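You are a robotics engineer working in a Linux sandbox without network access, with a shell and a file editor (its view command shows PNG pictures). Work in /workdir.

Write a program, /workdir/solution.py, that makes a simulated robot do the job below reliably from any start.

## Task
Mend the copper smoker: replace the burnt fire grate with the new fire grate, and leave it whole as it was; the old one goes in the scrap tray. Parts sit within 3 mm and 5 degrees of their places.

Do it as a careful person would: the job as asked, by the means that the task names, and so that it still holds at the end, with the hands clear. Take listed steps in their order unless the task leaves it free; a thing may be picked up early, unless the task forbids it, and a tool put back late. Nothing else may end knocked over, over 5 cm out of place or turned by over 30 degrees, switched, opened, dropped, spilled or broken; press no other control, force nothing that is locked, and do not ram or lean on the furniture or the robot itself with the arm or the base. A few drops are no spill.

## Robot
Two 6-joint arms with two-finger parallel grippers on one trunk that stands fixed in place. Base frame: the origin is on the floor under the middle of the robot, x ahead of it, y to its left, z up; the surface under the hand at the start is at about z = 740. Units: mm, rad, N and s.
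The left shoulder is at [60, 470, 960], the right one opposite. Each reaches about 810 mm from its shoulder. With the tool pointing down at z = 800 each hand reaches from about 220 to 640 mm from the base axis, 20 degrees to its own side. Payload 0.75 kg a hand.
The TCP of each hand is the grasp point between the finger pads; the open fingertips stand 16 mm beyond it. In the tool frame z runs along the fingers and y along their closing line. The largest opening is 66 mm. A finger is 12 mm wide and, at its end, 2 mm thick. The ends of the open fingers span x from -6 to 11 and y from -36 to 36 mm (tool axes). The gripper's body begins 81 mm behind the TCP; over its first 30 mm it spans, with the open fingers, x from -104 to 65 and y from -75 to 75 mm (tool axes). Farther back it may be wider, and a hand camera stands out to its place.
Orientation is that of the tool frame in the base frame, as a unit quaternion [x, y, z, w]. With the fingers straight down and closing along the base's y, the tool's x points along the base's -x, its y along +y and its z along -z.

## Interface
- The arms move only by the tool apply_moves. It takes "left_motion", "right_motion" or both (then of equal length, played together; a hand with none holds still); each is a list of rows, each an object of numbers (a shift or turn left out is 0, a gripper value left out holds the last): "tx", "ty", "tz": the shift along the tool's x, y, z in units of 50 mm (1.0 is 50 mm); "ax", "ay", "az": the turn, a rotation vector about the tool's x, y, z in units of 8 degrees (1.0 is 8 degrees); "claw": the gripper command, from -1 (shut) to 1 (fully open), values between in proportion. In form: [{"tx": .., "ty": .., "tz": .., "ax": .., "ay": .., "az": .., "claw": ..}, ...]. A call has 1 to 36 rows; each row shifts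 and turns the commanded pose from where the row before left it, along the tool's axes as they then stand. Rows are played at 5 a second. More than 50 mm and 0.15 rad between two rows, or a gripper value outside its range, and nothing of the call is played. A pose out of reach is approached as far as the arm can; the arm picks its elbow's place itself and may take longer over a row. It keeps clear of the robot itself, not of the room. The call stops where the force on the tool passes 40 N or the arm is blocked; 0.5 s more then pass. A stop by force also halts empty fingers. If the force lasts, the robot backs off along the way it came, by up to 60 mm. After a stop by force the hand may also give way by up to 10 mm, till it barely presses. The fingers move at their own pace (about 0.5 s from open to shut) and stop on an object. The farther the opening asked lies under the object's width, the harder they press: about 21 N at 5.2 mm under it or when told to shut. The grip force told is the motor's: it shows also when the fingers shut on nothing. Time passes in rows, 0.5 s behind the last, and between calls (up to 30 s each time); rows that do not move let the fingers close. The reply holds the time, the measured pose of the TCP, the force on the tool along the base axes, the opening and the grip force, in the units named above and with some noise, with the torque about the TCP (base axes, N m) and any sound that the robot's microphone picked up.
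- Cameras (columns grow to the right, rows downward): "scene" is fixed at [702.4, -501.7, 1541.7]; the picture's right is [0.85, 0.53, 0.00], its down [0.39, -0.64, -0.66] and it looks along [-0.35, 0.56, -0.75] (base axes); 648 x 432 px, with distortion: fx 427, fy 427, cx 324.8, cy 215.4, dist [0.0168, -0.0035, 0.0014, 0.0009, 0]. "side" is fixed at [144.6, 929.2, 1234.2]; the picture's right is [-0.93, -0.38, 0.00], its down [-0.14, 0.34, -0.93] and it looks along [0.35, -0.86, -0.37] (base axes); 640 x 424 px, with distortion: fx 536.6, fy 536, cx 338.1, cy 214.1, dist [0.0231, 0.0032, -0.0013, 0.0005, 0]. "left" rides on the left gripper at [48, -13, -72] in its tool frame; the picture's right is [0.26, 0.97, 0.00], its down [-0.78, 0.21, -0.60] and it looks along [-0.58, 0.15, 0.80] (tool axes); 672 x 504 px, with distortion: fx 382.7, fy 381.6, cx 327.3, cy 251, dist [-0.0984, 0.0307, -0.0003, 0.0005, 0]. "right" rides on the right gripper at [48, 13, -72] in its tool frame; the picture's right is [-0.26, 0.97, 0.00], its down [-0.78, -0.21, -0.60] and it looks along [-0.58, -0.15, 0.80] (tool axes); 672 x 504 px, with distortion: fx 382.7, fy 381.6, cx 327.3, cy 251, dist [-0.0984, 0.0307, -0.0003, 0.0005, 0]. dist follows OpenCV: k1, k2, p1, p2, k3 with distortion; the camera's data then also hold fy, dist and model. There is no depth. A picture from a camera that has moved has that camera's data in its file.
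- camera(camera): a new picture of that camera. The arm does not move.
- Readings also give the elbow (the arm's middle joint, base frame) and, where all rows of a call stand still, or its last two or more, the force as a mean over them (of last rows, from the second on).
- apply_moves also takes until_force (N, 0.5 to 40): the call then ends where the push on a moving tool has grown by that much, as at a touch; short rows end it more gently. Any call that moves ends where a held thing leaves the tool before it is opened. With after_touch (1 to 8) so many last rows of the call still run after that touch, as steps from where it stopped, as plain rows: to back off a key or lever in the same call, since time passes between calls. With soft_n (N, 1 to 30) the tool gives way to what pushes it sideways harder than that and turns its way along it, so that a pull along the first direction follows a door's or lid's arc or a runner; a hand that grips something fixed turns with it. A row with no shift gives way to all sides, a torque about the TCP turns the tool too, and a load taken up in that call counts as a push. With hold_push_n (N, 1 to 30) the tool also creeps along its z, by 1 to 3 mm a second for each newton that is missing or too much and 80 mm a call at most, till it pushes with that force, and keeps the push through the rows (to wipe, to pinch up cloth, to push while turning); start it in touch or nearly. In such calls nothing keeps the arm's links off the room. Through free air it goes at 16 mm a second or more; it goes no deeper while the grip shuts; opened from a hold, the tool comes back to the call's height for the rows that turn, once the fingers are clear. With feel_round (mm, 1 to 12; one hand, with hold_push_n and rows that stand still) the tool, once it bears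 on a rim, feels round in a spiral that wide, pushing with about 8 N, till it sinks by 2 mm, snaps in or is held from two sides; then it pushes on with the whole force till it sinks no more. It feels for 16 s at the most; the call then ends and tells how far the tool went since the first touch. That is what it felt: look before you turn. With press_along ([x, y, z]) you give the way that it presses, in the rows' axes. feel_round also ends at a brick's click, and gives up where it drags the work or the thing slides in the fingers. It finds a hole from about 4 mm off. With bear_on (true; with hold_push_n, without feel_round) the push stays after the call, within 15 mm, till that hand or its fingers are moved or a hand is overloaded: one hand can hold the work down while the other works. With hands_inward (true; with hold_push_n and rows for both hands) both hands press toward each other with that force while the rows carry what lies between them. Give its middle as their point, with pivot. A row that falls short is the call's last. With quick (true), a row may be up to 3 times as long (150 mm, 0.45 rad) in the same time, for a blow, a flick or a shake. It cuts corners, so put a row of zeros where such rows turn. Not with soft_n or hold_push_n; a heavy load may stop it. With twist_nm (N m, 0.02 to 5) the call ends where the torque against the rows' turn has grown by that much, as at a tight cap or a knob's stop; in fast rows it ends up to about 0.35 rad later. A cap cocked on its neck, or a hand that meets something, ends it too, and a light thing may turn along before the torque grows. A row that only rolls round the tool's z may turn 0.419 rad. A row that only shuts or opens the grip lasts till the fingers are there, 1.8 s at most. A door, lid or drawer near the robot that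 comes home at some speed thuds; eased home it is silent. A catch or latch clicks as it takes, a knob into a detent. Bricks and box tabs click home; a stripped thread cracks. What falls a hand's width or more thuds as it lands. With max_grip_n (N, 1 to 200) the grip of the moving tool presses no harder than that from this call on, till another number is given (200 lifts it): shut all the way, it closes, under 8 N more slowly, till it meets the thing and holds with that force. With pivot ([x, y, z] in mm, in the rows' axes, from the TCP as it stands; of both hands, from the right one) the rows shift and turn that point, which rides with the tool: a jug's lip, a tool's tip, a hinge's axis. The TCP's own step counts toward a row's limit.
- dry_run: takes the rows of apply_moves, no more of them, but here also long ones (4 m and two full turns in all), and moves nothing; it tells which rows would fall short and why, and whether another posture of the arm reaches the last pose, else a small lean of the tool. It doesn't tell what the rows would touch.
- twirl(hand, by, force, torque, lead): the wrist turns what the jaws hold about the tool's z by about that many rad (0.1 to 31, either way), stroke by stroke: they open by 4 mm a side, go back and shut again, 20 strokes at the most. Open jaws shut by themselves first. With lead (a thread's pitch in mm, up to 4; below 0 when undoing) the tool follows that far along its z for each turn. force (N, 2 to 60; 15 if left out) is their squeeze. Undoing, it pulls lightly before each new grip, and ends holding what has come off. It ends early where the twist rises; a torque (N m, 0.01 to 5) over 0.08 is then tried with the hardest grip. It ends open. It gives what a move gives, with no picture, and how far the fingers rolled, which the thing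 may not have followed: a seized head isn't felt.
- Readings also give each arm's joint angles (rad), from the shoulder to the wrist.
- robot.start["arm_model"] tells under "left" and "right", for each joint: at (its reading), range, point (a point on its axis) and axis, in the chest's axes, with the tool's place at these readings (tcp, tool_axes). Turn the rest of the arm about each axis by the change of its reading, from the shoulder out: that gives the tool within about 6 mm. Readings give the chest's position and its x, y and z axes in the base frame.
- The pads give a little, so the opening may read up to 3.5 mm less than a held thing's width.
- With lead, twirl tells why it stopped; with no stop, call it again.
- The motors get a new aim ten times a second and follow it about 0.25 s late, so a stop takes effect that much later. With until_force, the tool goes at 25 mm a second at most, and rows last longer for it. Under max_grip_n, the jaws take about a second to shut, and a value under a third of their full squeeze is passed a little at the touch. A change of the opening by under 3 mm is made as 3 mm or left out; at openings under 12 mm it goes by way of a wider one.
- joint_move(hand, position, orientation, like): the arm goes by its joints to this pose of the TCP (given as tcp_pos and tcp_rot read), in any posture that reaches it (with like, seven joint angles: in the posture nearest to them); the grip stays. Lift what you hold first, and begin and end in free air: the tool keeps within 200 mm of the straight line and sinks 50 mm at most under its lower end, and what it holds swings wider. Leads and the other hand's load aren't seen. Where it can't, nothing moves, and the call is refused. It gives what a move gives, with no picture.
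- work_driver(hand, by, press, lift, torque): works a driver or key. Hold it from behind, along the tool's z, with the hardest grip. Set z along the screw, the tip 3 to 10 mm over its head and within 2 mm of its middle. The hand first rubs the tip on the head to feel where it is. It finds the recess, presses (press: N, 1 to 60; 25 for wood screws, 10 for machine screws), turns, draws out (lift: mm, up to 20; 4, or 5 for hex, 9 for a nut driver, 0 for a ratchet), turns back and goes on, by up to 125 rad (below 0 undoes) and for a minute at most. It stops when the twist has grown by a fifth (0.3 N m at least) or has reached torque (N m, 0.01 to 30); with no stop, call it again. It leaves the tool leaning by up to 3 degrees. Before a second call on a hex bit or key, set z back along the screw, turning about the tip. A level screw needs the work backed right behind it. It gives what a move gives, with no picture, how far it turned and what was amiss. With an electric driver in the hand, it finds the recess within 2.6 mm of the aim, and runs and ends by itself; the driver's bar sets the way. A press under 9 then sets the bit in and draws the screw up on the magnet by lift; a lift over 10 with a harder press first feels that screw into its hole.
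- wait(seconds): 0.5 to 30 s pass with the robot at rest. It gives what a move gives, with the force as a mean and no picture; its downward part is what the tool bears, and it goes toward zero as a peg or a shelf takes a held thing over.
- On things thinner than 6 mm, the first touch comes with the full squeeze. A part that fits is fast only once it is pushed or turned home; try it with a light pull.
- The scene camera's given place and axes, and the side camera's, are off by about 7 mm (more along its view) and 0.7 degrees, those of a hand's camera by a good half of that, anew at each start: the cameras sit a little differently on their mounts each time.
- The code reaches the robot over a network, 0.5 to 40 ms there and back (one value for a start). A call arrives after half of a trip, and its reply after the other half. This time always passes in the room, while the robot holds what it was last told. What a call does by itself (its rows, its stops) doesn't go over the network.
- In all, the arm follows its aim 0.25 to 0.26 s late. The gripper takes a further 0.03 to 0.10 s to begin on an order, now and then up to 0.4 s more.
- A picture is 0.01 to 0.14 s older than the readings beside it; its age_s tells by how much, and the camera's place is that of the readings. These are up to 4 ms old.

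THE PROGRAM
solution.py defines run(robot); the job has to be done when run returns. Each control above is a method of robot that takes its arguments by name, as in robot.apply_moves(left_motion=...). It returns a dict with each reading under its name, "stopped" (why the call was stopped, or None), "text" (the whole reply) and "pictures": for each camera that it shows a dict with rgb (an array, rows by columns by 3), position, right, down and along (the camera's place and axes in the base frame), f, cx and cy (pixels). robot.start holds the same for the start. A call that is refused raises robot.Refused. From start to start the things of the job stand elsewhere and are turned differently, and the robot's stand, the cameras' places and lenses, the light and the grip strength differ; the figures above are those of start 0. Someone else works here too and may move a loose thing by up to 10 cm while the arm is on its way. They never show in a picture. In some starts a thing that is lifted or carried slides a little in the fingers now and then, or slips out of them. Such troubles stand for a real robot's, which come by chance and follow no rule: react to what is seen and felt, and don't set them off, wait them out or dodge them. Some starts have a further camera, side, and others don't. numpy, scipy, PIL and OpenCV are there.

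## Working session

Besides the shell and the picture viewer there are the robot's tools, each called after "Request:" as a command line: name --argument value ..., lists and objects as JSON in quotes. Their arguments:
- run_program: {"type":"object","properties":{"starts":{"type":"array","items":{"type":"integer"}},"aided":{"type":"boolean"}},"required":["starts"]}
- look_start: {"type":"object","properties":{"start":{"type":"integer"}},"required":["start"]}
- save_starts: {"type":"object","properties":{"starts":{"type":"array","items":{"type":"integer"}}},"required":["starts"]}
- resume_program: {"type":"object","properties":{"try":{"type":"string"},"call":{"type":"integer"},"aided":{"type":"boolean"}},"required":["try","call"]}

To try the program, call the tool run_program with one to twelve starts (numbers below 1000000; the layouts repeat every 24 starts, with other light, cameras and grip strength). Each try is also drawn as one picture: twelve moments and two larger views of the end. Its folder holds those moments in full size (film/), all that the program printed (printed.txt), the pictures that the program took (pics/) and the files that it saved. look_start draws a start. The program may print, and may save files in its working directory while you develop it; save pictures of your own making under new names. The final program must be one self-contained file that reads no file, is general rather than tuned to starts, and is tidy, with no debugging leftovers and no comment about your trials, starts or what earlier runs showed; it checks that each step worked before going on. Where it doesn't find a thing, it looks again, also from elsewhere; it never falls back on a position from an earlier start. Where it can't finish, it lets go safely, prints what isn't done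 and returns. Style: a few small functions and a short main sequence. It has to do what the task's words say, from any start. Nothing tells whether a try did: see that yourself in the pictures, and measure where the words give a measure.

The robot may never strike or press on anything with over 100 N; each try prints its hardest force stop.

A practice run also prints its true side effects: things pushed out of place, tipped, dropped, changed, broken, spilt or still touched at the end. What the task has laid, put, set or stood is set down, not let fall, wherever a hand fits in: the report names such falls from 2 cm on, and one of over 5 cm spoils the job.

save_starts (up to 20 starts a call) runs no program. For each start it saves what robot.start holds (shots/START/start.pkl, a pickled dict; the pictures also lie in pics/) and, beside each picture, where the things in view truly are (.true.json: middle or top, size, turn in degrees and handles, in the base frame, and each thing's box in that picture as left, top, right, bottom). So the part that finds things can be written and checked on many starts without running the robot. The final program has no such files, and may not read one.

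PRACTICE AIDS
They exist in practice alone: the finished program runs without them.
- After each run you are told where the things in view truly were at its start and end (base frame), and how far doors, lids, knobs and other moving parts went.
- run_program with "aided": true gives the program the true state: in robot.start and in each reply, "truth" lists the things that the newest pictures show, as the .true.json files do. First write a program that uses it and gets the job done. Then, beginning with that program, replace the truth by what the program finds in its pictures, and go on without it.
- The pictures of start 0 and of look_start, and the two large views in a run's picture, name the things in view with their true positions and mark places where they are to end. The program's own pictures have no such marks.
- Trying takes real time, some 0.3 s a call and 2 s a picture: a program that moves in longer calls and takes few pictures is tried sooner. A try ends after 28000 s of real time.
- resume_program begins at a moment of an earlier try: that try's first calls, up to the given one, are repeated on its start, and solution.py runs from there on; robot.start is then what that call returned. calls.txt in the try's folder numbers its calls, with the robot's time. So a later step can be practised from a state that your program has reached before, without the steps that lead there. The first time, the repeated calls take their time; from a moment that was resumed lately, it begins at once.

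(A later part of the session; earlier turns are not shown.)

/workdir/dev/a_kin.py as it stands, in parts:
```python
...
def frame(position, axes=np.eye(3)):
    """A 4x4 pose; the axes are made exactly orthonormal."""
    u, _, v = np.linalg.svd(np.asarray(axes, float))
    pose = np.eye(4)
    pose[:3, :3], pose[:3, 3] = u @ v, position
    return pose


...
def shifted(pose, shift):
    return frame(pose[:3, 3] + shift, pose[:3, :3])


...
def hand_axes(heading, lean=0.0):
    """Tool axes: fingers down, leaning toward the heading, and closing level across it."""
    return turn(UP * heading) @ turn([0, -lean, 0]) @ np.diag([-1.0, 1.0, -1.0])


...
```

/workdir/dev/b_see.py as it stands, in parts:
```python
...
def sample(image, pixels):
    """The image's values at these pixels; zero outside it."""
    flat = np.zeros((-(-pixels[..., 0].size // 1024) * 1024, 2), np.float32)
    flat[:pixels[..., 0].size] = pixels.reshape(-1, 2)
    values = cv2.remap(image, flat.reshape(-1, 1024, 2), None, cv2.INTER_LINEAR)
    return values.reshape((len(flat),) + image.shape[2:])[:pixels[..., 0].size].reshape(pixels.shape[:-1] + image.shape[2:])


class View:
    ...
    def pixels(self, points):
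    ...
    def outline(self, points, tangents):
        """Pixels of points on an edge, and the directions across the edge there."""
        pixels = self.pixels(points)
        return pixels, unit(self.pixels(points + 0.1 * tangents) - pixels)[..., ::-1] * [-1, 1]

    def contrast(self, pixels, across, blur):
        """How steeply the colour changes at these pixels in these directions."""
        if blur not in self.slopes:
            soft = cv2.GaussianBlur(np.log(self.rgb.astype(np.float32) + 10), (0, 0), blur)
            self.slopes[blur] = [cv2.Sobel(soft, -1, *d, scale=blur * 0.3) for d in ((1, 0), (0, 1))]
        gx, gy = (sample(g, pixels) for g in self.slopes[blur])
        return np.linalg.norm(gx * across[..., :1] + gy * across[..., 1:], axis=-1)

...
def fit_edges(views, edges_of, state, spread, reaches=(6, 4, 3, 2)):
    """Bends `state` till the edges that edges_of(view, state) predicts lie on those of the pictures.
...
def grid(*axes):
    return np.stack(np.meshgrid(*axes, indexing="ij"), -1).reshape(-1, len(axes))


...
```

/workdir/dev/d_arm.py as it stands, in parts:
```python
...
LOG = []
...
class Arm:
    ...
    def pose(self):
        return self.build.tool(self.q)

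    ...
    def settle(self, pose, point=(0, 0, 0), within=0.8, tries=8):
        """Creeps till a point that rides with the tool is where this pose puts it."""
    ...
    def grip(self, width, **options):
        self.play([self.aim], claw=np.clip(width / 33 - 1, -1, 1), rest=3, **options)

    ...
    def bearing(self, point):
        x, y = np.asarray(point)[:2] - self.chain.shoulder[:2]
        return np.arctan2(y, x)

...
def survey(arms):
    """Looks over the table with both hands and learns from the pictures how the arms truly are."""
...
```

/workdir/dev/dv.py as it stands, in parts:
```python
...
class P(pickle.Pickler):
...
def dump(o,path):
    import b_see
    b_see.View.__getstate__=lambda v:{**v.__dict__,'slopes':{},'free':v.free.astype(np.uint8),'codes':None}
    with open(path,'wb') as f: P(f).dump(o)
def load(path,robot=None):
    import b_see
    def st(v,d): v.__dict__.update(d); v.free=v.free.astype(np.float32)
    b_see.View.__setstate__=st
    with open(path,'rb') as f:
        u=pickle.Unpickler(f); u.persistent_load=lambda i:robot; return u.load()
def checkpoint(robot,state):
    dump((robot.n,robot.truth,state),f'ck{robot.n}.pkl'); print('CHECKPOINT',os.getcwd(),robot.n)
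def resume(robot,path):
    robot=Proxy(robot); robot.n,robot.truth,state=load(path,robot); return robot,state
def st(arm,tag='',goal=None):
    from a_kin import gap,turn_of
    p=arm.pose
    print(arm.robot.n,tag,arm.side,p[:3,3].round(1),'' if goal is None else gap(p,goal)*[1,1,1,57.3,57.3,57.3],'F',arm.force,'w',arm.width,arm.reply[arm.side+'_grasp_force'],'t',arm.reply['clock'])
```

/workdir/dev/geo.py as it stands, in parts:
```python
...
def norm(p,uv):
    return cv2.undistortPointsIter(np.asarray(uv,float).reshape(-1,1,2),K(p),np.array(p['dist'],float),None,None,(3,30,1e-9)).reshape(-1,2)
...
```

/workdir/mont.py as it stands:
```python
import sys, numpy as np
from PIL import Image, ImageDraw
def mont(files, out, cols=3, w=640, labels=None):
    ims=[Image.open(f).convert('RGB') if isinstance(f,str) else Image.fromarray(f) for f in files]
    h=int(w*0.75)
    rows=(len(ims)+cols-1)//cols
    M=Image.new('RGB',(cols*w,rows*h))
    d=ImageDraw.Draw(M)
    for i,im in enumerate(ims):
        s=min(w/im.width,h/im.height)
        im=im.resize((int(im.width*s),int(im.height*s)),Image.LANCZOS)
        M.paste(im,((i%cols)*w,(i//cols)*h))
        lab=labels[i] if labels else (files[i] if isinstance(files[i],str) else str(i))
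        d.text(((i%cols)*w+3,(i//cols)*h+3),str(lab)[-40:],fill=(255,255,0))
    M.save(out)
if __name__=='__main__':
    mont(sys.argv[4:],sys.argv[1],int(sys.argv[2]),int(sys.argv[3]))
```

View /workdir/v/m1.png

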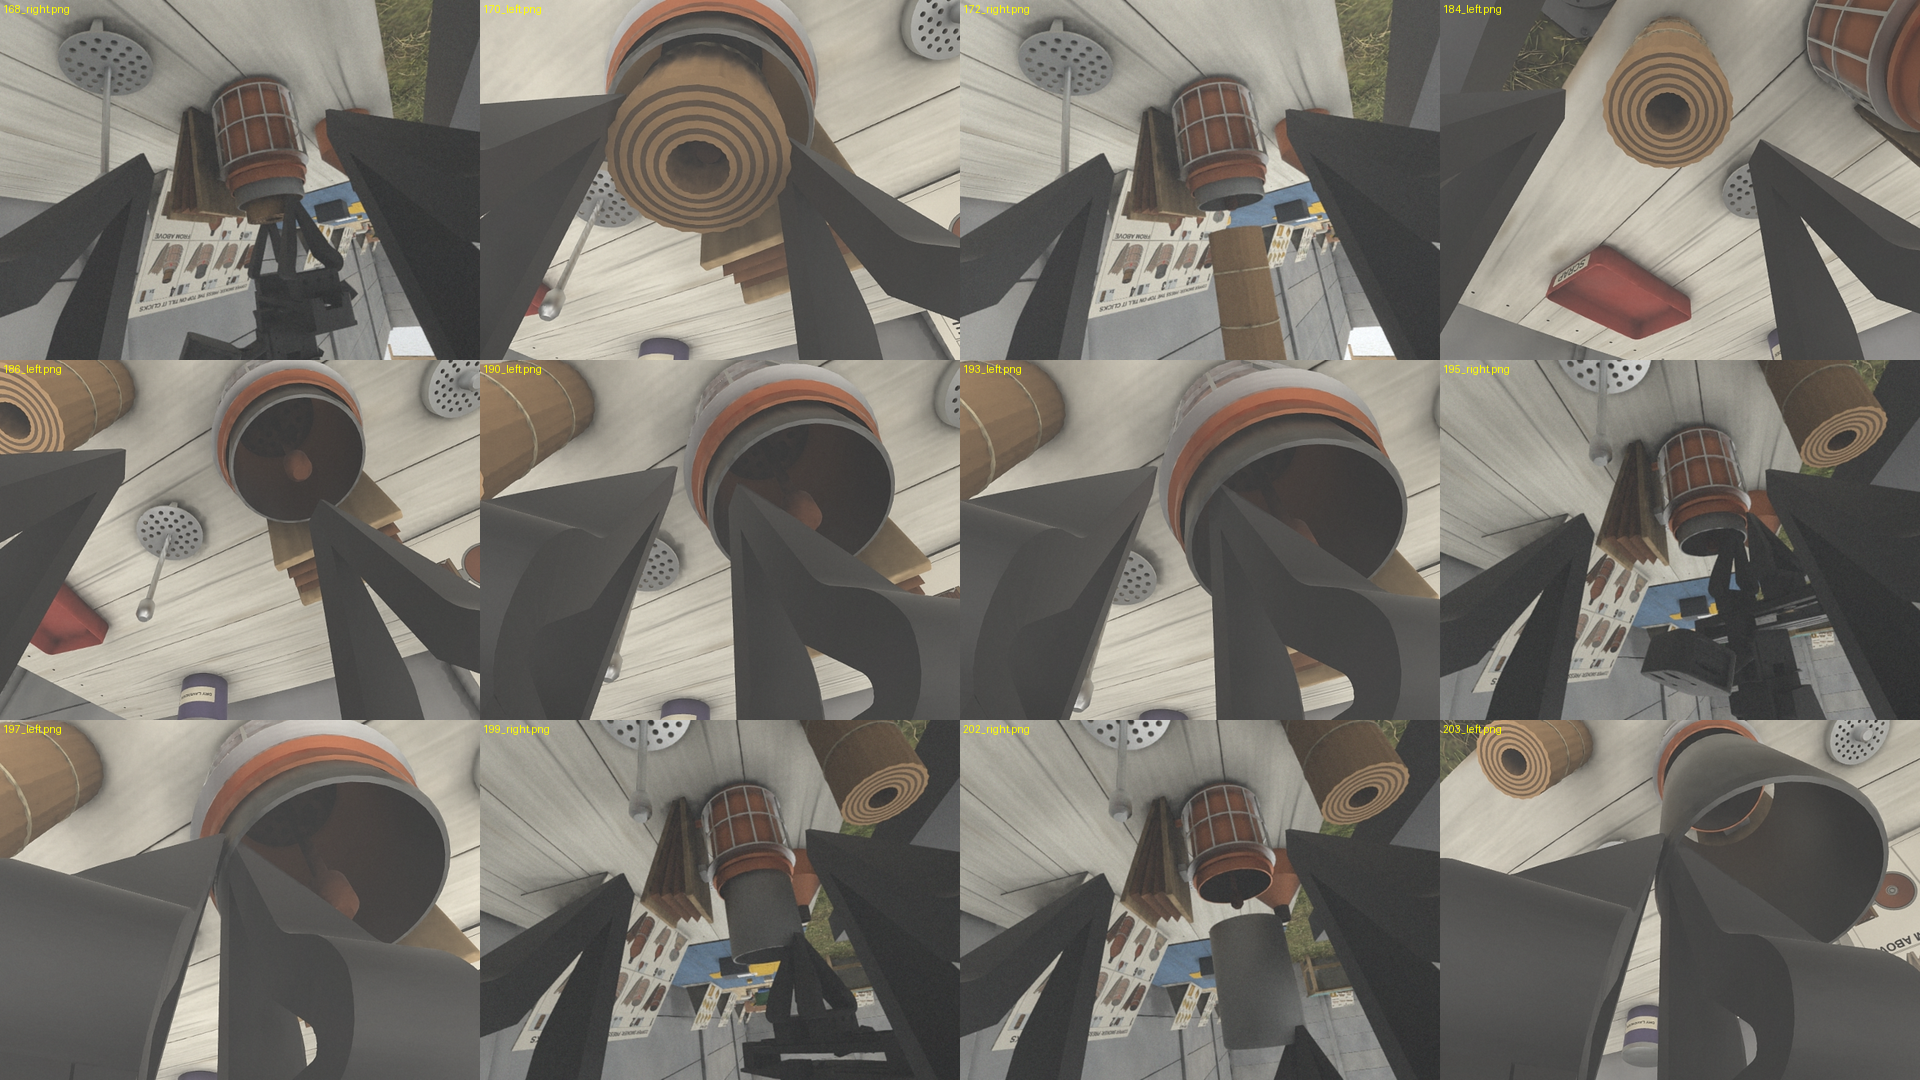

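```bash
cd /workdir
cat > solution.py <<'E'
import sys; sys.path.insert(0,'/workdir/dev')
from d_arm import *
from dv import *
def tr(robot,*n): print('   ',{k.split()[-2][:3]+k.split()[-1]:(v['centre'],v['tilt']) for k,v in robot.truth.items() if any(a in k for a in n)})
def run(robot):
    robot,arms=resume(robot,'/workdir/runs/010_start4/ck170.pkl'); L,R=arms
    V=[]
    def at(c,z,dx=4,hd=None,lean=0,dy=0): return frame([*c,z],hand_axes(L.bearing(c) if hd is None else hd,lean))@frame([-dx,-dy,0])
    def look(a,tag): V.append(a.look()); V[-1].tag=tag; V[-1].truth=dict(robot.truth)
    def go(*p,**k): L.go(*p,**k); st(L,'',p[-1])
    c=np.array([365.5,163.5])
    p=[360,430]
    go(at(p,1020,dy=37)); go(at(p,880,dy=37)); go(at(p,865,dy=37),step=5); look(L,'liner low'); go(at(p,852,dy=37),step=3,free=False)
    L.grip(20); go(shifted(L.pose,UP*50),step=10); L.grip(66); look(L,'liner parked'); tr(robot,'liner')
    go(at(p,980),at(c,980,lean=-.3)); look(L,'old'); look(R,'old')
    for z,dx,ln in ((940,-50,0),(930,4,0)):
        L.go(at(c,z,dx,lean=ln),rest=2); look(L,'old')
    tr(robot,'burnt','copper'); L.grip(30)
    go(at(c,884),step=5); L.settle(at(c,884)); look(L,'old')
    checkpoint(robot,arms)
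    L.grip(0,max_grip_n=200); st(L); look(L,'old held'); tr(robot,'burnt','copper')
    go(shifted(L.pose,UP*70),step=5); look(R,'old up'); tr(robot,'burnt','copper')
    go(shifted(L.pose,UP*90),step=8); look(R,'old up'); look(L,'old up'); tr(robot,'burnt','copper')
    go(at([330,230],1100)); look(R,'old up')
    p=[500,280]
    go(at(p,1060),at(p,900)); go(at(p,876),step=3,free=False); L.grip(40); go(shifted(L.pose,UP*60),step=10); L.grip(66); look(L,'old parked');tr(robot,'burnt','copper')
    go(at(c,1000,lean=-.3)); look(L,'body'); look(R,'body')
    for z,dx,ln in ((940,-50,0),(920,-40,-.4),(920,4,0)):
        L.go(at(c,z,dx,lean=ln),rest=2); look(L,'body')
    tr(robot,'burnt','copper'); print(robot.truth['copper smoker'])
    checkpoint(robot,arms)
    dump(V,'V.pkl'); dump(LOG,'LOG.pkl')
E
```

```text
(no output)
```

Request:
resume_program --try "010_start4" --call 170 --aided true

```text
start 4: the program ran to its end; ended at 319 s after 46 calls; force stops 0; side effects: none; picture: runs/011_start4/film.png
truly, at the start (base frame, mm): copper smoker middle [406.0, 158.0, 807.0], turned 0.0 degrees; new fire grate middle [424.0, -2.0, 810.0], turned 3.0 degrees; fuel cartridge middle [373.0, 158.0, 829.0], turned 0.0 degrees; spark screen middle [373.0, 158.0, 898.0], turned 0.0 degrees; smoker funnel top middle [373.0, 158.0, 905.0], turned 0.0 degrees; scrap tray top [434.0, -273.0, 744.0], turned -98.0 degrees; scrap tray middle [434.0, -273.0, 757.0], turned -98.0 degrees
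truly, at the end (base frame, mm): copper smoker middle [396.0, 161.0, 808.0], turned 3.0 degrees; new fire grate middle [424.0, -2.0, 810.0], turned 3.0 degrees; steel fire liner middle [354.0, 430.0, 796.0], turned 49.0 degrees; fuel cartridge middle [268.0, 36.0, 805.0], turned -18.0 degrees; spark screen middle [421.0, 326.0, 754.0], turned 25.0 degrees; smoker funnel top middle [289.0, 326.0, 797.0], turned 15.0 degrees; burnt fire grate middle [503.0, 280.0, 810.0], turned 28.0 degrees; scrap tray top [434.0, -273.0, 744.0], turned -98.0 degrees; scrap tray middle [434.0, -273.0, 757.0], turned -98.0 degrees; smoker leaflet middle [676.0, 450.0, 873.0], turned -86.0 degrees
26  0.22] F [ 0.6 -1.7  4.4] w 1.5 17.5 t 258.3
173  left [359.5 394.4 865.4] [ 0.48  1.56  0.36  0.28  0.11 -0.17] F [ 0.6 -0.2  3.8] w 1.5 17.2 t 259.8
175  left [360.3 390.8 857.9] [ 1.23 -2.02  5.87 -0.33 -0.97  0.02] F [-0.9 -0.5 17.5] w 1.2 15.0 t 262.3
177  left [359.2 392.7 904.2] [ 0.9   1.03  2.69 -0.26 -0.76 -0.04] F [ 1.7 -1.  -6.3] w 20.2 0.0 t 265.9
    {'firliner': ([354.0, 430.0, 796.0], 0)}
180  left [366.3 161.4 979.5] [-1.94  0.65  0.66 -0.06 -0.34  0.01] F [-8.2 10.1 -4. ] w 66.0 0.1 t 272.2
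    {'copsmoker': ([396.0, 161.0, 808.0], 0), 'firgrate': ([363.0, 160.0, 814.0], 0)}
188  left [369.3 160.5 885.4] [ 1.01 -0.15  1.4  -0.23 -0.25  0.07] F [ 1.4 -1.5  4.1] w 30.2 0.1 t 282.1
   settle [-1.   0.1 -1.4] [ 0.07  0.18  0.01  0.02  0.15 -0.01] [ 0.18 -0.26  0.28  0.09 -0.39  0.11]
   settle [ 0.4 -1.2  0.6] [ 0.03  0.   -0.13  0.13 -0.11 -0.05] [ 0.21 -0.26  0.15  0.2   0.1   0.07]
   settle [-0.6  1.   0. ] [-0.04 -0.16  0.25  0.02 -0.03  0.04] [ 0.14 -0.42 -0.41  0.26 -0.4   0.17]
CHECKPOINT /workdir/runs/011_start4 192
193  left [367.8 160.3 883.4]  F [ 2.97 -3.66 -0.23] w 12.5 33.1 t 286.4
    {'copsmoker': ([396.0, 161.0, 808.0], 0), 'firgrate': ([362.0, 160.0, 814.0], 0)}
195  left [367.4 160.5 951.3] [-0.42  0.26 -2.04  0.12  0.13  0.04] F [ 0.1  0.2 -6. ] w 12.5 32.4 t 291.0
    {'copsmoker': ([396.0, 161.0, 808.0], 0), 'firgrate': ([362.0, 160.0, 882.0], 0)}
197  left [ 368.4  159.1 1040.6] [ 1.04 -1.41 -0.72  0.08  0.08 -0.15] F [-0.3 -0.1 -5.6] w 12.5 33.0 t 294.8
    {'copsmoker': ([396.0, 161.0, 808.0], 0), 'firgrate': ([363.0, 159.0, 972.0], 0)}
200  left [ 329.8  227.4 1098.4] [-3.19  0.06 -1.6   0.38  0.06 -0.42] F [ 7.2 -7.1  2.6] w 12.5 32.7 t 296.8
202  left [505.1 280.2 899.7] [ 1.38  1.8  -0.29 -0.19  0.21  0.55] F [ 2.1 -0.3  3.8] w 12.5 33.1 t 301.4
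203  left [506.4 280.1 879.6] [ 2.77  1.73  3.58 -0.33 -0.54 -0.07] F [-0.5  0.4  7.1] w 12.5 33.4 t 304.3
205  left [505.  280.5 931.8] [-1.21 -0.23 -5.1   0.23  0.65 -0.22] F [ 0.5  0.  -5.7] w 40.5 0.1 t 308.1
    {'copsmoker': ([396.0, 161.0, 808.0], 0), 'firgrate': ([503.0, 280.0, 810.0], 0)}
208  left [ 367.1  161.1 1000.3] [-1.06  0.32  1.47 -0.07  0.07  0.02] F [-9.9 10.  -3.8] w 66.0 0.0 t 312.7
    {'copsmoker': ([396.0, 161.0, 808.0], 0), 'firgrate': ([503.0, 280.0, 810.0], 0)}
{'name': 'copper smoker', 'centre': [396.0, 161.0, 808.0], 'size': [169.0, 102.0, 135.0], 'yaw': 3.0, 'tilt': 0, 'foot_top_z': [740.0, 875.0]}
CHECKPOINT /workdir/runs/011_start4 216
```

```bash
cd /workdir/runs/011_start4; head -8 printed.txt;  cd pics; python3 /workdir/mont.py /workdir/v/m1.png 5 390 $(ls *.png | grep -v '^000' | tail -18)
```

```text
171  left [ 359.8  394.8 1024.5] [ 0.78  1.99  4.46  0.13 -0.49 -0.19] F [ 8.4 -2.8  1.9] w 1.5 17.5 t 255.9
172  left [358.9 393.5 877.9] [-0.13  0.7  -2.1  -0.06  0.26  0.22] F [ 0.6 -1.7  4.4] w 1.5 17.5 t 258.3
173  left [359.5 394.4 865.4] [ 0.48  1.56  0.36  0.28  0.11 -0.17] F [ 0.6 -0.2  3.8] w 1.5 17.2 t 259.8
175  left [360.3 390.8 857.9] [ 1.23 -2.02  5.87 -0.33 -0.97  0.02] F [-0.9 -0.5 17.5] w 1.2 15.0 t 262.3
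177  left [359.2 392.7 904.2] [ 0.9   1.03  2.69 -0.26 -0.76 -0.04] F [ 1.7 -1.  -6.3] w 20.2 0.0 t 265.9
    {'firliner': ([354.0, 430.0, 796.0], 0)}
180  left [366.3 161.4 979.5] [-1.94  0.65  0.66 -0.06 -0.34  0.01] F [-8.2 10.1 -4. ] w 66.0 0.1 t 272.2
    {'copsmoker': ([396.0, 161.0, 808.0], 0), 'firgrate': ([363.0, 160.0, 814.0], 0)}
```

View /workdir/v/m1.png

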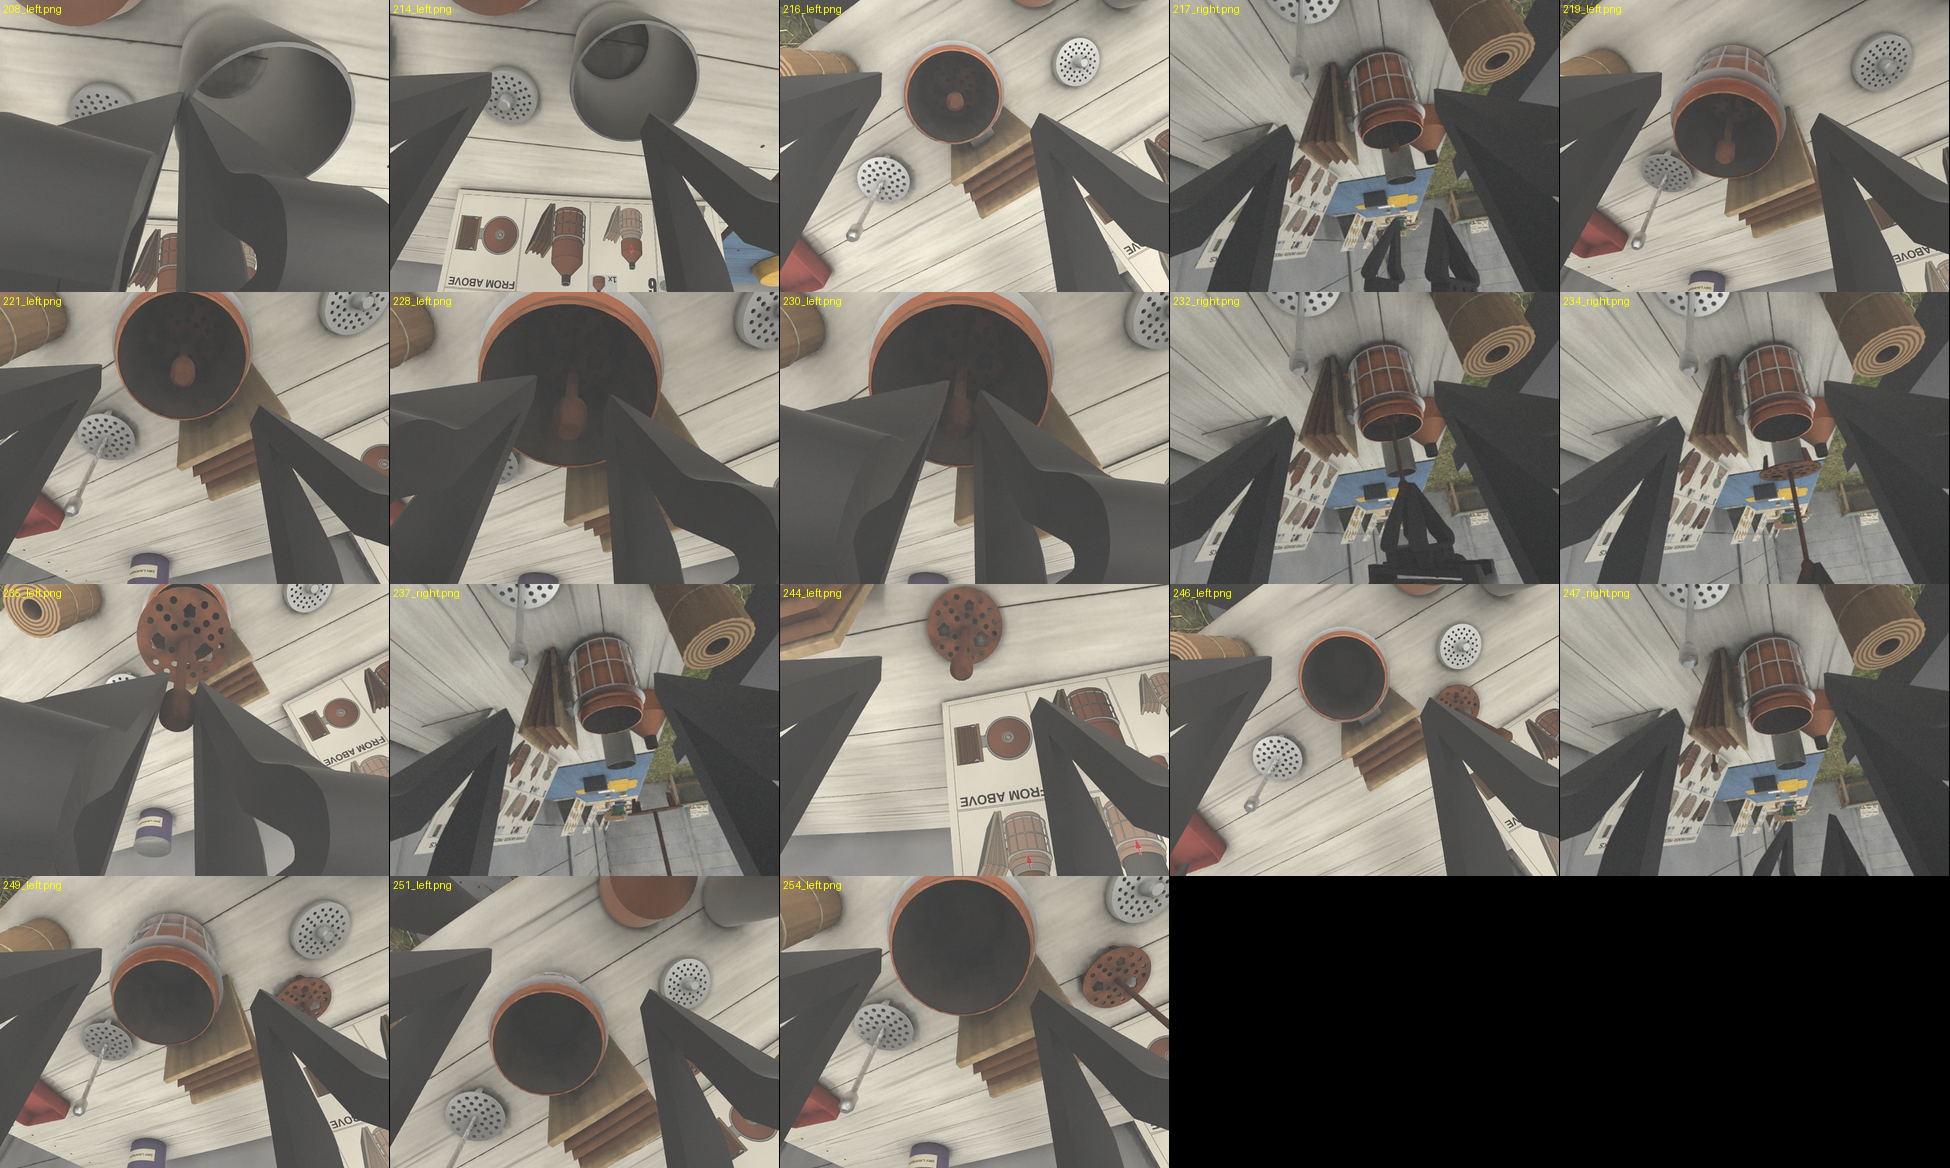

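```bash
cd /workdir
cd dev; cat > meas.py <<'E'
from d_arm import *
from dv import *
from scipy.ndimage import maximum_filter
def LV(run): return load(f'/workdir/runs/{run}_start4/V.pkl')
SV,places,T0=load('/workdir/runs/006_start4/survey.pkl')
A=np.linspace(0,2*np.pi,90,endpoint=False); RING=np.c_[np.cos(A),np.sin(A),0*A]; TAN=np.c_[-np.sin(A),np.cos(A),0*A]
def circ(views,x,y,z,r,sp=(3,3,3,2),reach=(5,3,2,2)):
    def eo(v,s):
        def po(s):
            P=np.diag([s[3],s[3],1,1.]); P[:3,3]=s[:3]; return P
        return RING,TAN,po
    s,c,sh=fit_edges(views,eo,[x,y,z,r],sp,reach); return s,np.sqrt(np.diag(c)),sh
def rz(views,c,r0,r1,z0,z1,n=12):
    rs=np.arange(r0,r1,.25); zs=np.arange(z0,z1,.5)
    G=grid(rs,zs); P=RING[None,::2]*G[:,:1,None]+np.c_[np.tile(c,(len(G),1)),G[:,1]][:,None]
    E=0;W=0
    for v in views:
        px,ac=v.outline(P,TAN[::2]); f=sample(v.free,px); E=E+(np.sqrt(np.clip(v.contrast(px,ac,0.8)/.3,0,1))*f).sum(1); W=W+f.sum(1)
    E=(E/np.maximum(W,1)).reshape(len(rs),len(zs))
    pk=np.argwhere(E==maximum_filter(E,(5,7))); pk=sorted(pk,key=lambda p:-E[tuple(p)])[:n]
    print('  '.join(f'r{rs[i]:.2f} z{zs[j]:.1f} ({E[i,j]:.2f})' for i,j in pk))
    return E
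def draw(v,circles,c,up=2,box=None):
    im=cv2.resize(v.rgb[...,::-1],None,fx=up,fy=up,interpolation=cv2.INTER_CUBIC)
    for r,z in circles:
        for p in v.pixels(RING*r+[*c,z]): cv2.circle(im,tuple(np.int32((p+.5)*up-.5+.5)),1,(0,255,0),-1)
    return im
E
OMP_NUM_THREADS=2 python3 - <<'E'
from meas import *
V6,V7,V8,V10,V11=[LV(r) for r in('006','007','008','010','011')]
print([ (i,v.tag) for i,v in enumerate(V8)]); print([ (i,v.tag) for i,v in enumerate(V10)]); print([ (i,v.tag) for i,v in enumerate(V11)])
vs=SV+V6[:4]
s=circ(vs,376,158,962,12.5); print('nozzle',s)
c=s[0][:2]; rz(vs,c,5,55,735,970,24)
vs=V7[7:]; s=circ(vs,370,161,896,31); print('screen',s); rz(vs,s[0][:2],4,55,835,920,16)
vs=[v for v in V8 if v.tag=='cart']; s=circ(vs,370,161,894,27.5); print('cart',s); rz(vs,s[0][:2],4,32,885,900,16);rz(vs,s[0][:2],30,55,835,885,16)
vs=[v for v in V8 if v.tag=='liner']; s=circ(vs,370,161,876,38); print('liner',s); rz(vs,s[0][:2],30,55,835,885,16)
vs=[v for v in V11 if v.tag=='body']; s=circ(vs,366,163,862,42); print('body',s); rz(vs,s[0][:2],30,55,735,875,24)
s=circ(SV,427,0,760,39); print('new',s); rz(SV,s[0][:2],30,45,738,770,6);rz(SV,s[0][:2],2,10,850,890,6)
E
```

```text
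[(0, 'screen held'), (1, 'screen up'), (2, 'screen up'), (3, 'screen low'), (4, 'screen parked'), (5, 'cart'), (6, 'cart'), (7, 'cart'), (8, 'cart'), (9, 'cart'), (10, 'cart held'), (11, 'cart up'), (12, 'cart up'), (13, 'cart up'), (14, 'cart parked'), (15, 'liner'), (16, 'liner'), (17, 'liner'), (18, 'liner'), (19, 'liner')]
[(0, 'cart held'), (1, 'cart up'), (2, 'cart parked'), (3, 'liner'), (4, 'liner'), (5, 'liner'), (6, 'liner'), (7, 'liner held'), (8, 'liner up'), (9, 'liner up'), (10, 'liner up')]
[(0, 'liner low'), (1, 'liner parked'), (2, 'old'), (3, 'old'), (4, 'old'), (5, 'old'), (6, 'old'), (7, 'old held'), (8, 'old up'), (9, 'old up'), (10, 'old up'), (11, 'old up'), (12, 'old parked'), (13, 'body'), (14, 'body'), (15, 'body'), (16, 'body'), (17, 'body')]
nozzle (array([377.88, 157.95, 962.21,  12.39]), array([0.13, 0.09, 0.14, 0.09]), np.float64(0.34805585345868084))
r10.50 z964.5 (0.65)  r45.25 z900.0 (0.57)  r11.25 z938.0 (0.56)  r51.75 z745.0 (0.51)  r53.25 z756.0 (0.51)  r45.75 z739.0 (0.48)  r49.25 z793.0 (0.48)  r49.25 z797.0 (0.48)  r47.25 z795.5 (0.48)  r44.50 z735.0 (0.47)  r48.75 z751.5 (0.47)  r45.00 z788.5 (0.47)  r42.25 z735.0 (0.47)  r45.00 z748.0 (0.47)  r47.75 z846.5 (0.46)  r42.00 z744.0 (0.46)  r49.50 z833.5 (0.46)  r37.00 z735.0 (0.46)  r49.50 z837.0 (0.46)  r36.00 z741.0 (0.46)  r49.00 z847.5 (0.46)  r39.25 z738.0 (0.46)  r36.75 z740.5 (0.46)  r53.50 z801.0 (0.45)
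screen (array([369.83, 161.08, 896.08,  31.08]), array([0.14, 0.12, 0.18, 0.09]), np.float64(0.2954974269088522))
r34.25 z884.5 (0.59)  r36.75 z896.0 (0.58)  r34.50 z858.5 (0.57)  r35.25 z859.5 (0.57)  r31.50 z885.0 (0.57)  r34.00 z875.0 (0.57)  r28.50 z896.5 (0.57)  r35.50 z876.5 (0.56)  r32.50 z883.5 (0.56)  r32.00 z876.0 (0.56)  r35.25 z863.5 (0.55)  r37.00 z859.0 (0.55)  r41.50 z847.0 (0.55)  r35.25 z868.5 (0.55)  r40.25 z868.5 (0.55)  r10.25 z910.5 (0.55)
cart (array([370.61, 160.56, 893.98,  27.71]), array([0.12, 0.13, 0.18, 0.09]), np.float64(0.3625052814063761))
r13.00 z897.0 (0.68)  r18.00 z896.0 (0.67)  r11.00 z897.0 (0.67)  r21.75 z896.0 (0.67)  r13.50 z894.5 (0.67)  r20.00 z896.0 (0.66)  r9.25 z897.0 (0.65)  r16.25 z895.5 (0.65)  r15.00 z897.5 (0.65)  r12.00 z894.5 (0.65)  r17.00 z897.5 (0.65)  r9.50 z894.0 (0.64)  r19.00 z898.5 (0.64)  r31.75 z894.0 (0.64)  r21.00 z898.5 (0.64)  r25.75 z894.0 (0.62)
r35.00 z876.0 (0.67)  r36.25 z863.5 (0.64)  r41.50 z859.0 (0.64)  r41.50 z861.0 (0.63)  r36.50 z861.0 (0.63)  r37.25 z859.5 (0.63)  r34.75 z883.0 (0.63)  r32.25 z883.5 (0.63)  r34.75 z879.5 (0.62)  r36.50 z867.5 (0.61)  r33.00 z875.5 (0.61)  r39.25 z876.5 (0.61)  r33.50 z884.0 (0.61)  r34.50 z859.5 (0.61)  r41.00 z865.5 (0.61)  r35.25 z859.5 (0.61)
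liner (array([370.28, 160.69, 877.43,  37.67]), array([0.2 , 0.14, 0.53, 0.17]), np.float64(0.3821688929152208))
r38.75 z880.0 (0.68)  r35.25 z884.5 (0.66)  r33.25 z884.5 (0.62)  r41.75 z859.5 (0.53)  r36.00 z860.0 (0.52)  r36.00 z869.5 (0.52)  r42.25 z863.0 (0.52)  r41.75 z847.5 (0.51)  r42.00 z850.0 (0.51)  r42.50 z840.5 (0.50)  r44.75 z856.0 (0.48)  r46.75 z835.0 (0.45)  r36.75 z838.5 (0.44)  r33.50 z848.5 (0.43)  r39.50 z836.0 (0.43)  r49.00 z841.5 (0.43)
body (array([367.48, 161.26, 860.42,  42.63]), array([0.13, 0.12, 0.27, 0.1 ]), np.float64(0.45971972895104174))
r42.25 z861.0 (0.75)  r44.50 z858.5 (0.66)  r37.00 z871.5 (0.65)  r38.75 z867.0 (0.64)  r47.50 z855.5 (0.56)  r47.00 z848.5 (0.53)  r48.00 z845.5 (0.52)  r43.00 z849.5 (0.51)  r49.00 z841.0 (0.51)  r42.75 z845.0 (0.49)  r47.50 z833.0 (0.49)  r46.75 z790.5 (0.48)  r46.25 z830.5 (0.47)  r50.50 z847.5 (0.47)  r49.50 z835.0 (0.47)  r44.50 z832.0 (0.46)  r47.50 z812.0 (0.45)  r46.75 z800.5 (0.45)  r47.50 z783.5 (0.45)  r47.25 z805.0 (0.44)  r43.50 z786.5 (0.44)  r49.00 z824.0 (0.44)  r48.00 z824.0 (0.44)  r50.75 z792.5 (0.44)
new (array([428.08,  -0.78, 759.22,  36.31]), array([0.13, 0.18, 0.27, 0.1 ]), np.float64(0.5182700832502639))
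r36.75 z758.5 (0.70)  r34.50 z752.5 (0.67)  r33.25 z750.5 (0.66)  r31.25 z747.0 (0.66)  r32.50 z738.5 (0.64)  r30.00 z742.0 (0.64)
r2.00 z877.0 (0.80)  r5.75 z880.0 (0.71)  r3.75 z871.5 (0.70)  r2.00 z882.0 (0.65)  r5.25 z863.5 (0.57)  r2.00 z856.5 (0.51)
```

```bash
cd /workdir/dev; cat >> meas.py <<'E'
def prof(v,c,z0,z1,R=58,s=6,gain=1.6):
    """silhouette-rectified picture: column = signed radius (tangent point), row = z"""
    d=v.eye[:2]-c; D=np.linalg.norm(d); u=d/D; w=np.array([-u[1],u[0]])
    r=np.arange(-R,R,1/s); z=np.arange(z1,z0,-1/s)
    xy=c+np.outer(r*r/D,u)+np.outer(r*np.sqrt(1-(r/D)**2),w)
    P=np.concatenate([np.tile(xy,(len(z),1,1)),np.tile(z[:,None,None],(1,len(r),1))],2)
    px=v.pixels(P).astype(np.float32); im=cv2.remap(v.rgb,px,None,cv2.INTER_CUBIC)
    im=np.clip(im*gain,0,255).astype(np.uint8)[...,::-1].copy()
    for zz in range(int(np.ceil(z0/10))*10,z1,10):
        y=int((z1-zz)*s); cv2.putText(im,str(zz),(0,y),0,.4,(0,255,255))
        for rr in range(-50,51,10): cv2.circle(im,(int((rr+R)*s),y),1,(0,255,0),-1)
    return im
E
OMP_NUM_THREADS=2 python3 - <<'E'
from meas import *
V6,V7,V8,V10,V11=[LV(r) for r in('006','007','008','010','011')]
ims=[prof(V6[3],np.array([377.8,158]),735,975,s=4),prof(V7[7],np.array([370.3,160.7]),735,975,s=4),prof(V11[14],np.array([367.4,161.2]),735,975,s=4),prof(V6[3],np.array([428,-.8]),735,975,s=4)]
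cv2.imwrite('/workdir/v/m1.png',np.hstack(ims))
E
```

```text
(no output)
```

View /workdir/v/m1.png

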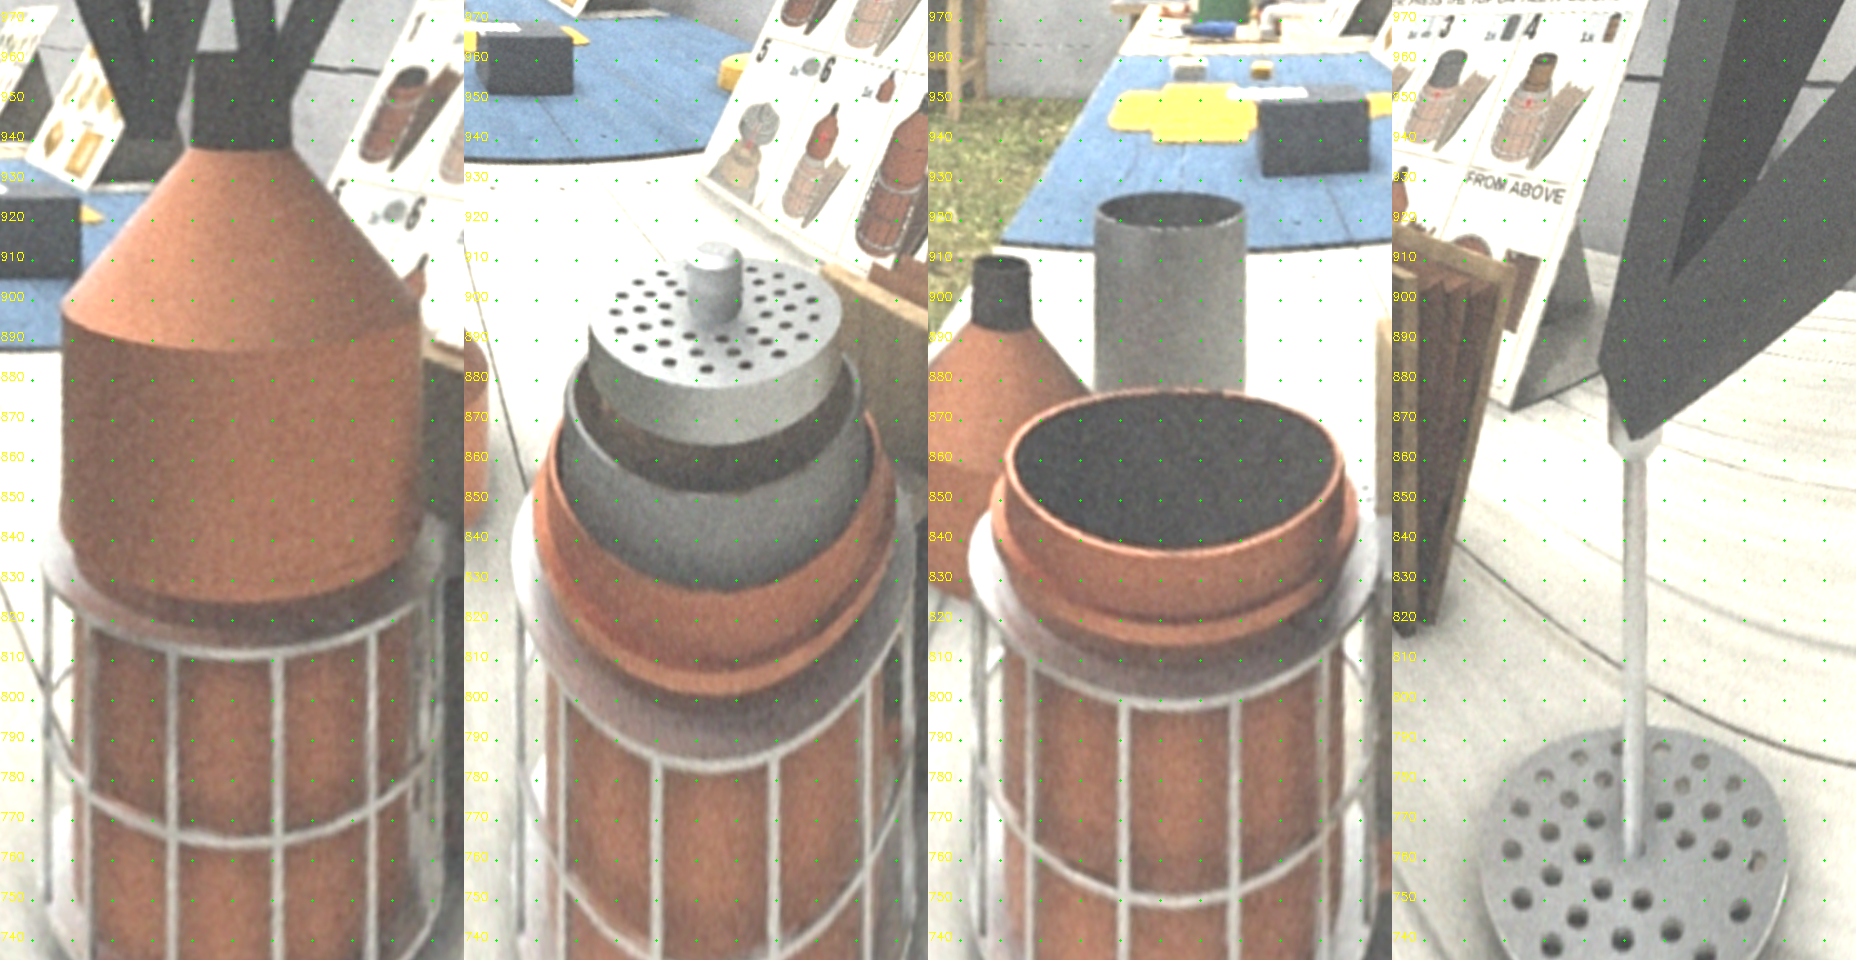

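```bash
cd /workdir
cat summ.py; python3 - <<'E'
import pickle,json,glob,numpy as np
s=pickle.load(open('shots/4/start.pkl','rb'))
print(np.round(s['arm_model']['left']['range'],2).tolist()); print(np.round(s['arm_model']['right']['range'],2).tolist())
for n in range(24):
    T={}
    for f in glob.glob(f'shots/{n}/**/*.true.json',recursive=True):
        t=json.load(open(f))
        for x in (t if isinstance(t,list) else t['things']):
            if 'centre' in x: T[x['name']]=x
    print(n,' | '.join(f"{k.split()[-1]} {T[k]['centre'][0]:.0f},{T[k]['centre'][1]:.0f} y{T[k]['yaw']:.0f}" for k in ('smoker funnel top','new fire grate','scrap tray','smoker leaflet') if k in T), [k for k in T if not any(w in k for w in('smoker','grate','tray','screen','cart'))])
E
```

```text
import pickle, json, glob, sys
import numpy as np
for s in sorted(int(x.split('/')[1]) for x in glob.glob('shots/*')):
    d=pickle.load(open(f'shots/{s}/start.pkl','rb'))
    T={}
    for f in glob.glob(f'shots/{s}/pics/*.true.json'):
        for t in json.load(open(f))['things']:
            if 'centre' in t: T[t['name']]=t
    print(s, list(d['pictures']), 'L',d['left_tcp_pos'],'R',d['right_tcp_pos'], 'scene', d['pictures']['scene']['position'])
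    for n,t in T.items(): print('    ',n,t['centre'],t['size'],t['yaw'],t['foot_top_z'])
[[-3.05, 3.05], [-1.82, 1.22], [0.0, 0.0], [0.03, 3.11], [-3.05, 3.05], [-1.83, 2.2], [-3.05, 3.05]]
[[-3.05, 3.05], [-1.82, 1.22], [0.0, 0.0], [0.03, 3.11], [-3.05, 3.05], [-1.83, 2.2], [-3.05, 3.05]]
0 top 417,139 y-14 | grate 640,37 y-177 | tray 436,-190 y-81 | leaflet 669,363 y-88 []
1 top 438,296 y-37 | grate 363,82 y118 | tray 488,-165 y-54 | leaflet 684,472 y-89 []
2 top 333,144 y46 | grate 577,206 y-117 | tray 384,-132 y-77 []
3 top 372,131 y-14 | grate 388,-60 y-149 | tray 540,-308 y-73 | leaflet 693,230 y-98 []
4 top 373,158 y0 | grate 424,-2 y3 | tray 434,-273 y-98 []
5 top 321,148 y-51 | grate 501,194 y-69 | tray 538,-242 y-118 | leaflet 602,491 y-87 []
6 top 373,153 y-38 | grate 490,-107 y9 | tray 489,-317 y-63 []
7 top 443,211 y-8 | grate 585,-100 y134 | tray 391,-290 y-76 | leaflet 699,218 y-92 []
8 top 360,101 y1 | grate 389,-124 y-93 []
9 top 447,108 y-28 | grate 420,-101 y51 | tray 459,-267 y-100 ['label feeder']
10 top 493,102 y-11 | grate 310,-28 y-52 | tray 447,-269 y-95 []
11 top 437,102 y-23 | grate 460,-55 y-13 | tray 414,-223 y-75 | leaflet 589,505 y-107 []
12 top 423,82 y-49 | grate 615,24 y158 | tray 510,-170 y-114 []
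13 top 338,228 y-23 | grate 359,-7 y26 | tray 477,-265 y-106 | leaflet 686,265 y-81 []
14 top 412,110 y25 | grate 391,-102 y66 | tray 496,-255 y-86 []
15 top 396,48 y15 | grate 534,-170 y17 | tray 446,-405 y-93 []
16 top 422,125 y-16 | grate 573,-71 y-171 | tray 422,-335 y-62 []
17 top 339,157 y-5 | grate 252,-3 y174 | tray 387,-143 y-94 | leaflet 527,553 y-100 []
18 top 413,230 y-26 | grate 597,40 y45 | tray 411,-15 y-169 []
19 top 344,125 y21 | grate 370,0 y-89 | tray 399,-235 y-103 | leaflet 667,268 y-90 []
20 top 413,104 y-39 | grate 612,-31 y-99 | leaflet 686,291 y-85 []
21 top 419,221 y10 | grate 481,65 y37 | tray 395,-151 y-124 []
22 top 309,153 y-75 | grate 558,-11 y-88 | tray 365,-189 y74 | leaflet 527,346 y-94 ['dry lavender tin']
23 top 391,52 y5 | grate 434,-157 y-68 | tray 458,-358 y-80 []
```

```bash
cd /workdir/dev; OMP_NUM_THREADS=2 python3 - <<'E'
from meas import *
xs=np.arange(800,100,-2.);ys=np.arange(750,-600,-2.)
P=np.concatenate([grid(xs,ys),np.full((len(xs)*len(ys),1),TABLE)],1).reshape(len(xs),len(ys),3)
I=[];M=[]
for v in SV:
    px=v.pixels(P); I.append(sample(v.rgb,px).astype(np.float32)); M.append((sample(v.free,px)>.99)&(((P-v.eye)@v.pose[:3,2])/np.linalg.norm(P-v.eye,axis=2)>.6))
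I=np.array(I);M=np.array(M)
med=np.ma.median(np.ma.array(I,mask=~np.repeat(M[...,None],3,3)),axis=0).filled(0)
H=[]
for i,m in zip(I,M):
    g=np.log(i.mean(2)+10); h=cv2.GaussianBlur(g,(0,0),.7)-cv2.GaussianBlur(g,(0,0),3); h/=np.sqrt(cv2.GaussianBlur(h*h,(0,0),4))+1e-4
    H.append(h*cv2.erode(np.uint8(m),np.ones((9,9))))
best=np.zeros(P.shape[:2]); cnt=np.zeros(P.shape[:2])
for a in range(20):
    for b in range(a):
        n=cv2.GaussianBlur(H[a]*H[b],(0,0),5); best=np.maximum(best,n); cnt+=n>.55
g=lambda a:cv2.cvtColor(np.uint8(np.clip(a,0,255)),cv2.COLOR_GRAY2BGR)
cv2.imwrite('/workdir/v/m1.png',np.vstack([np.hstack([med[...,::-1].astype(np.uint8),g(M.sum(0)*20)]),np.hstack([g(best*255),g(cnt*40)])]))
E
```

```text
(no output)
```

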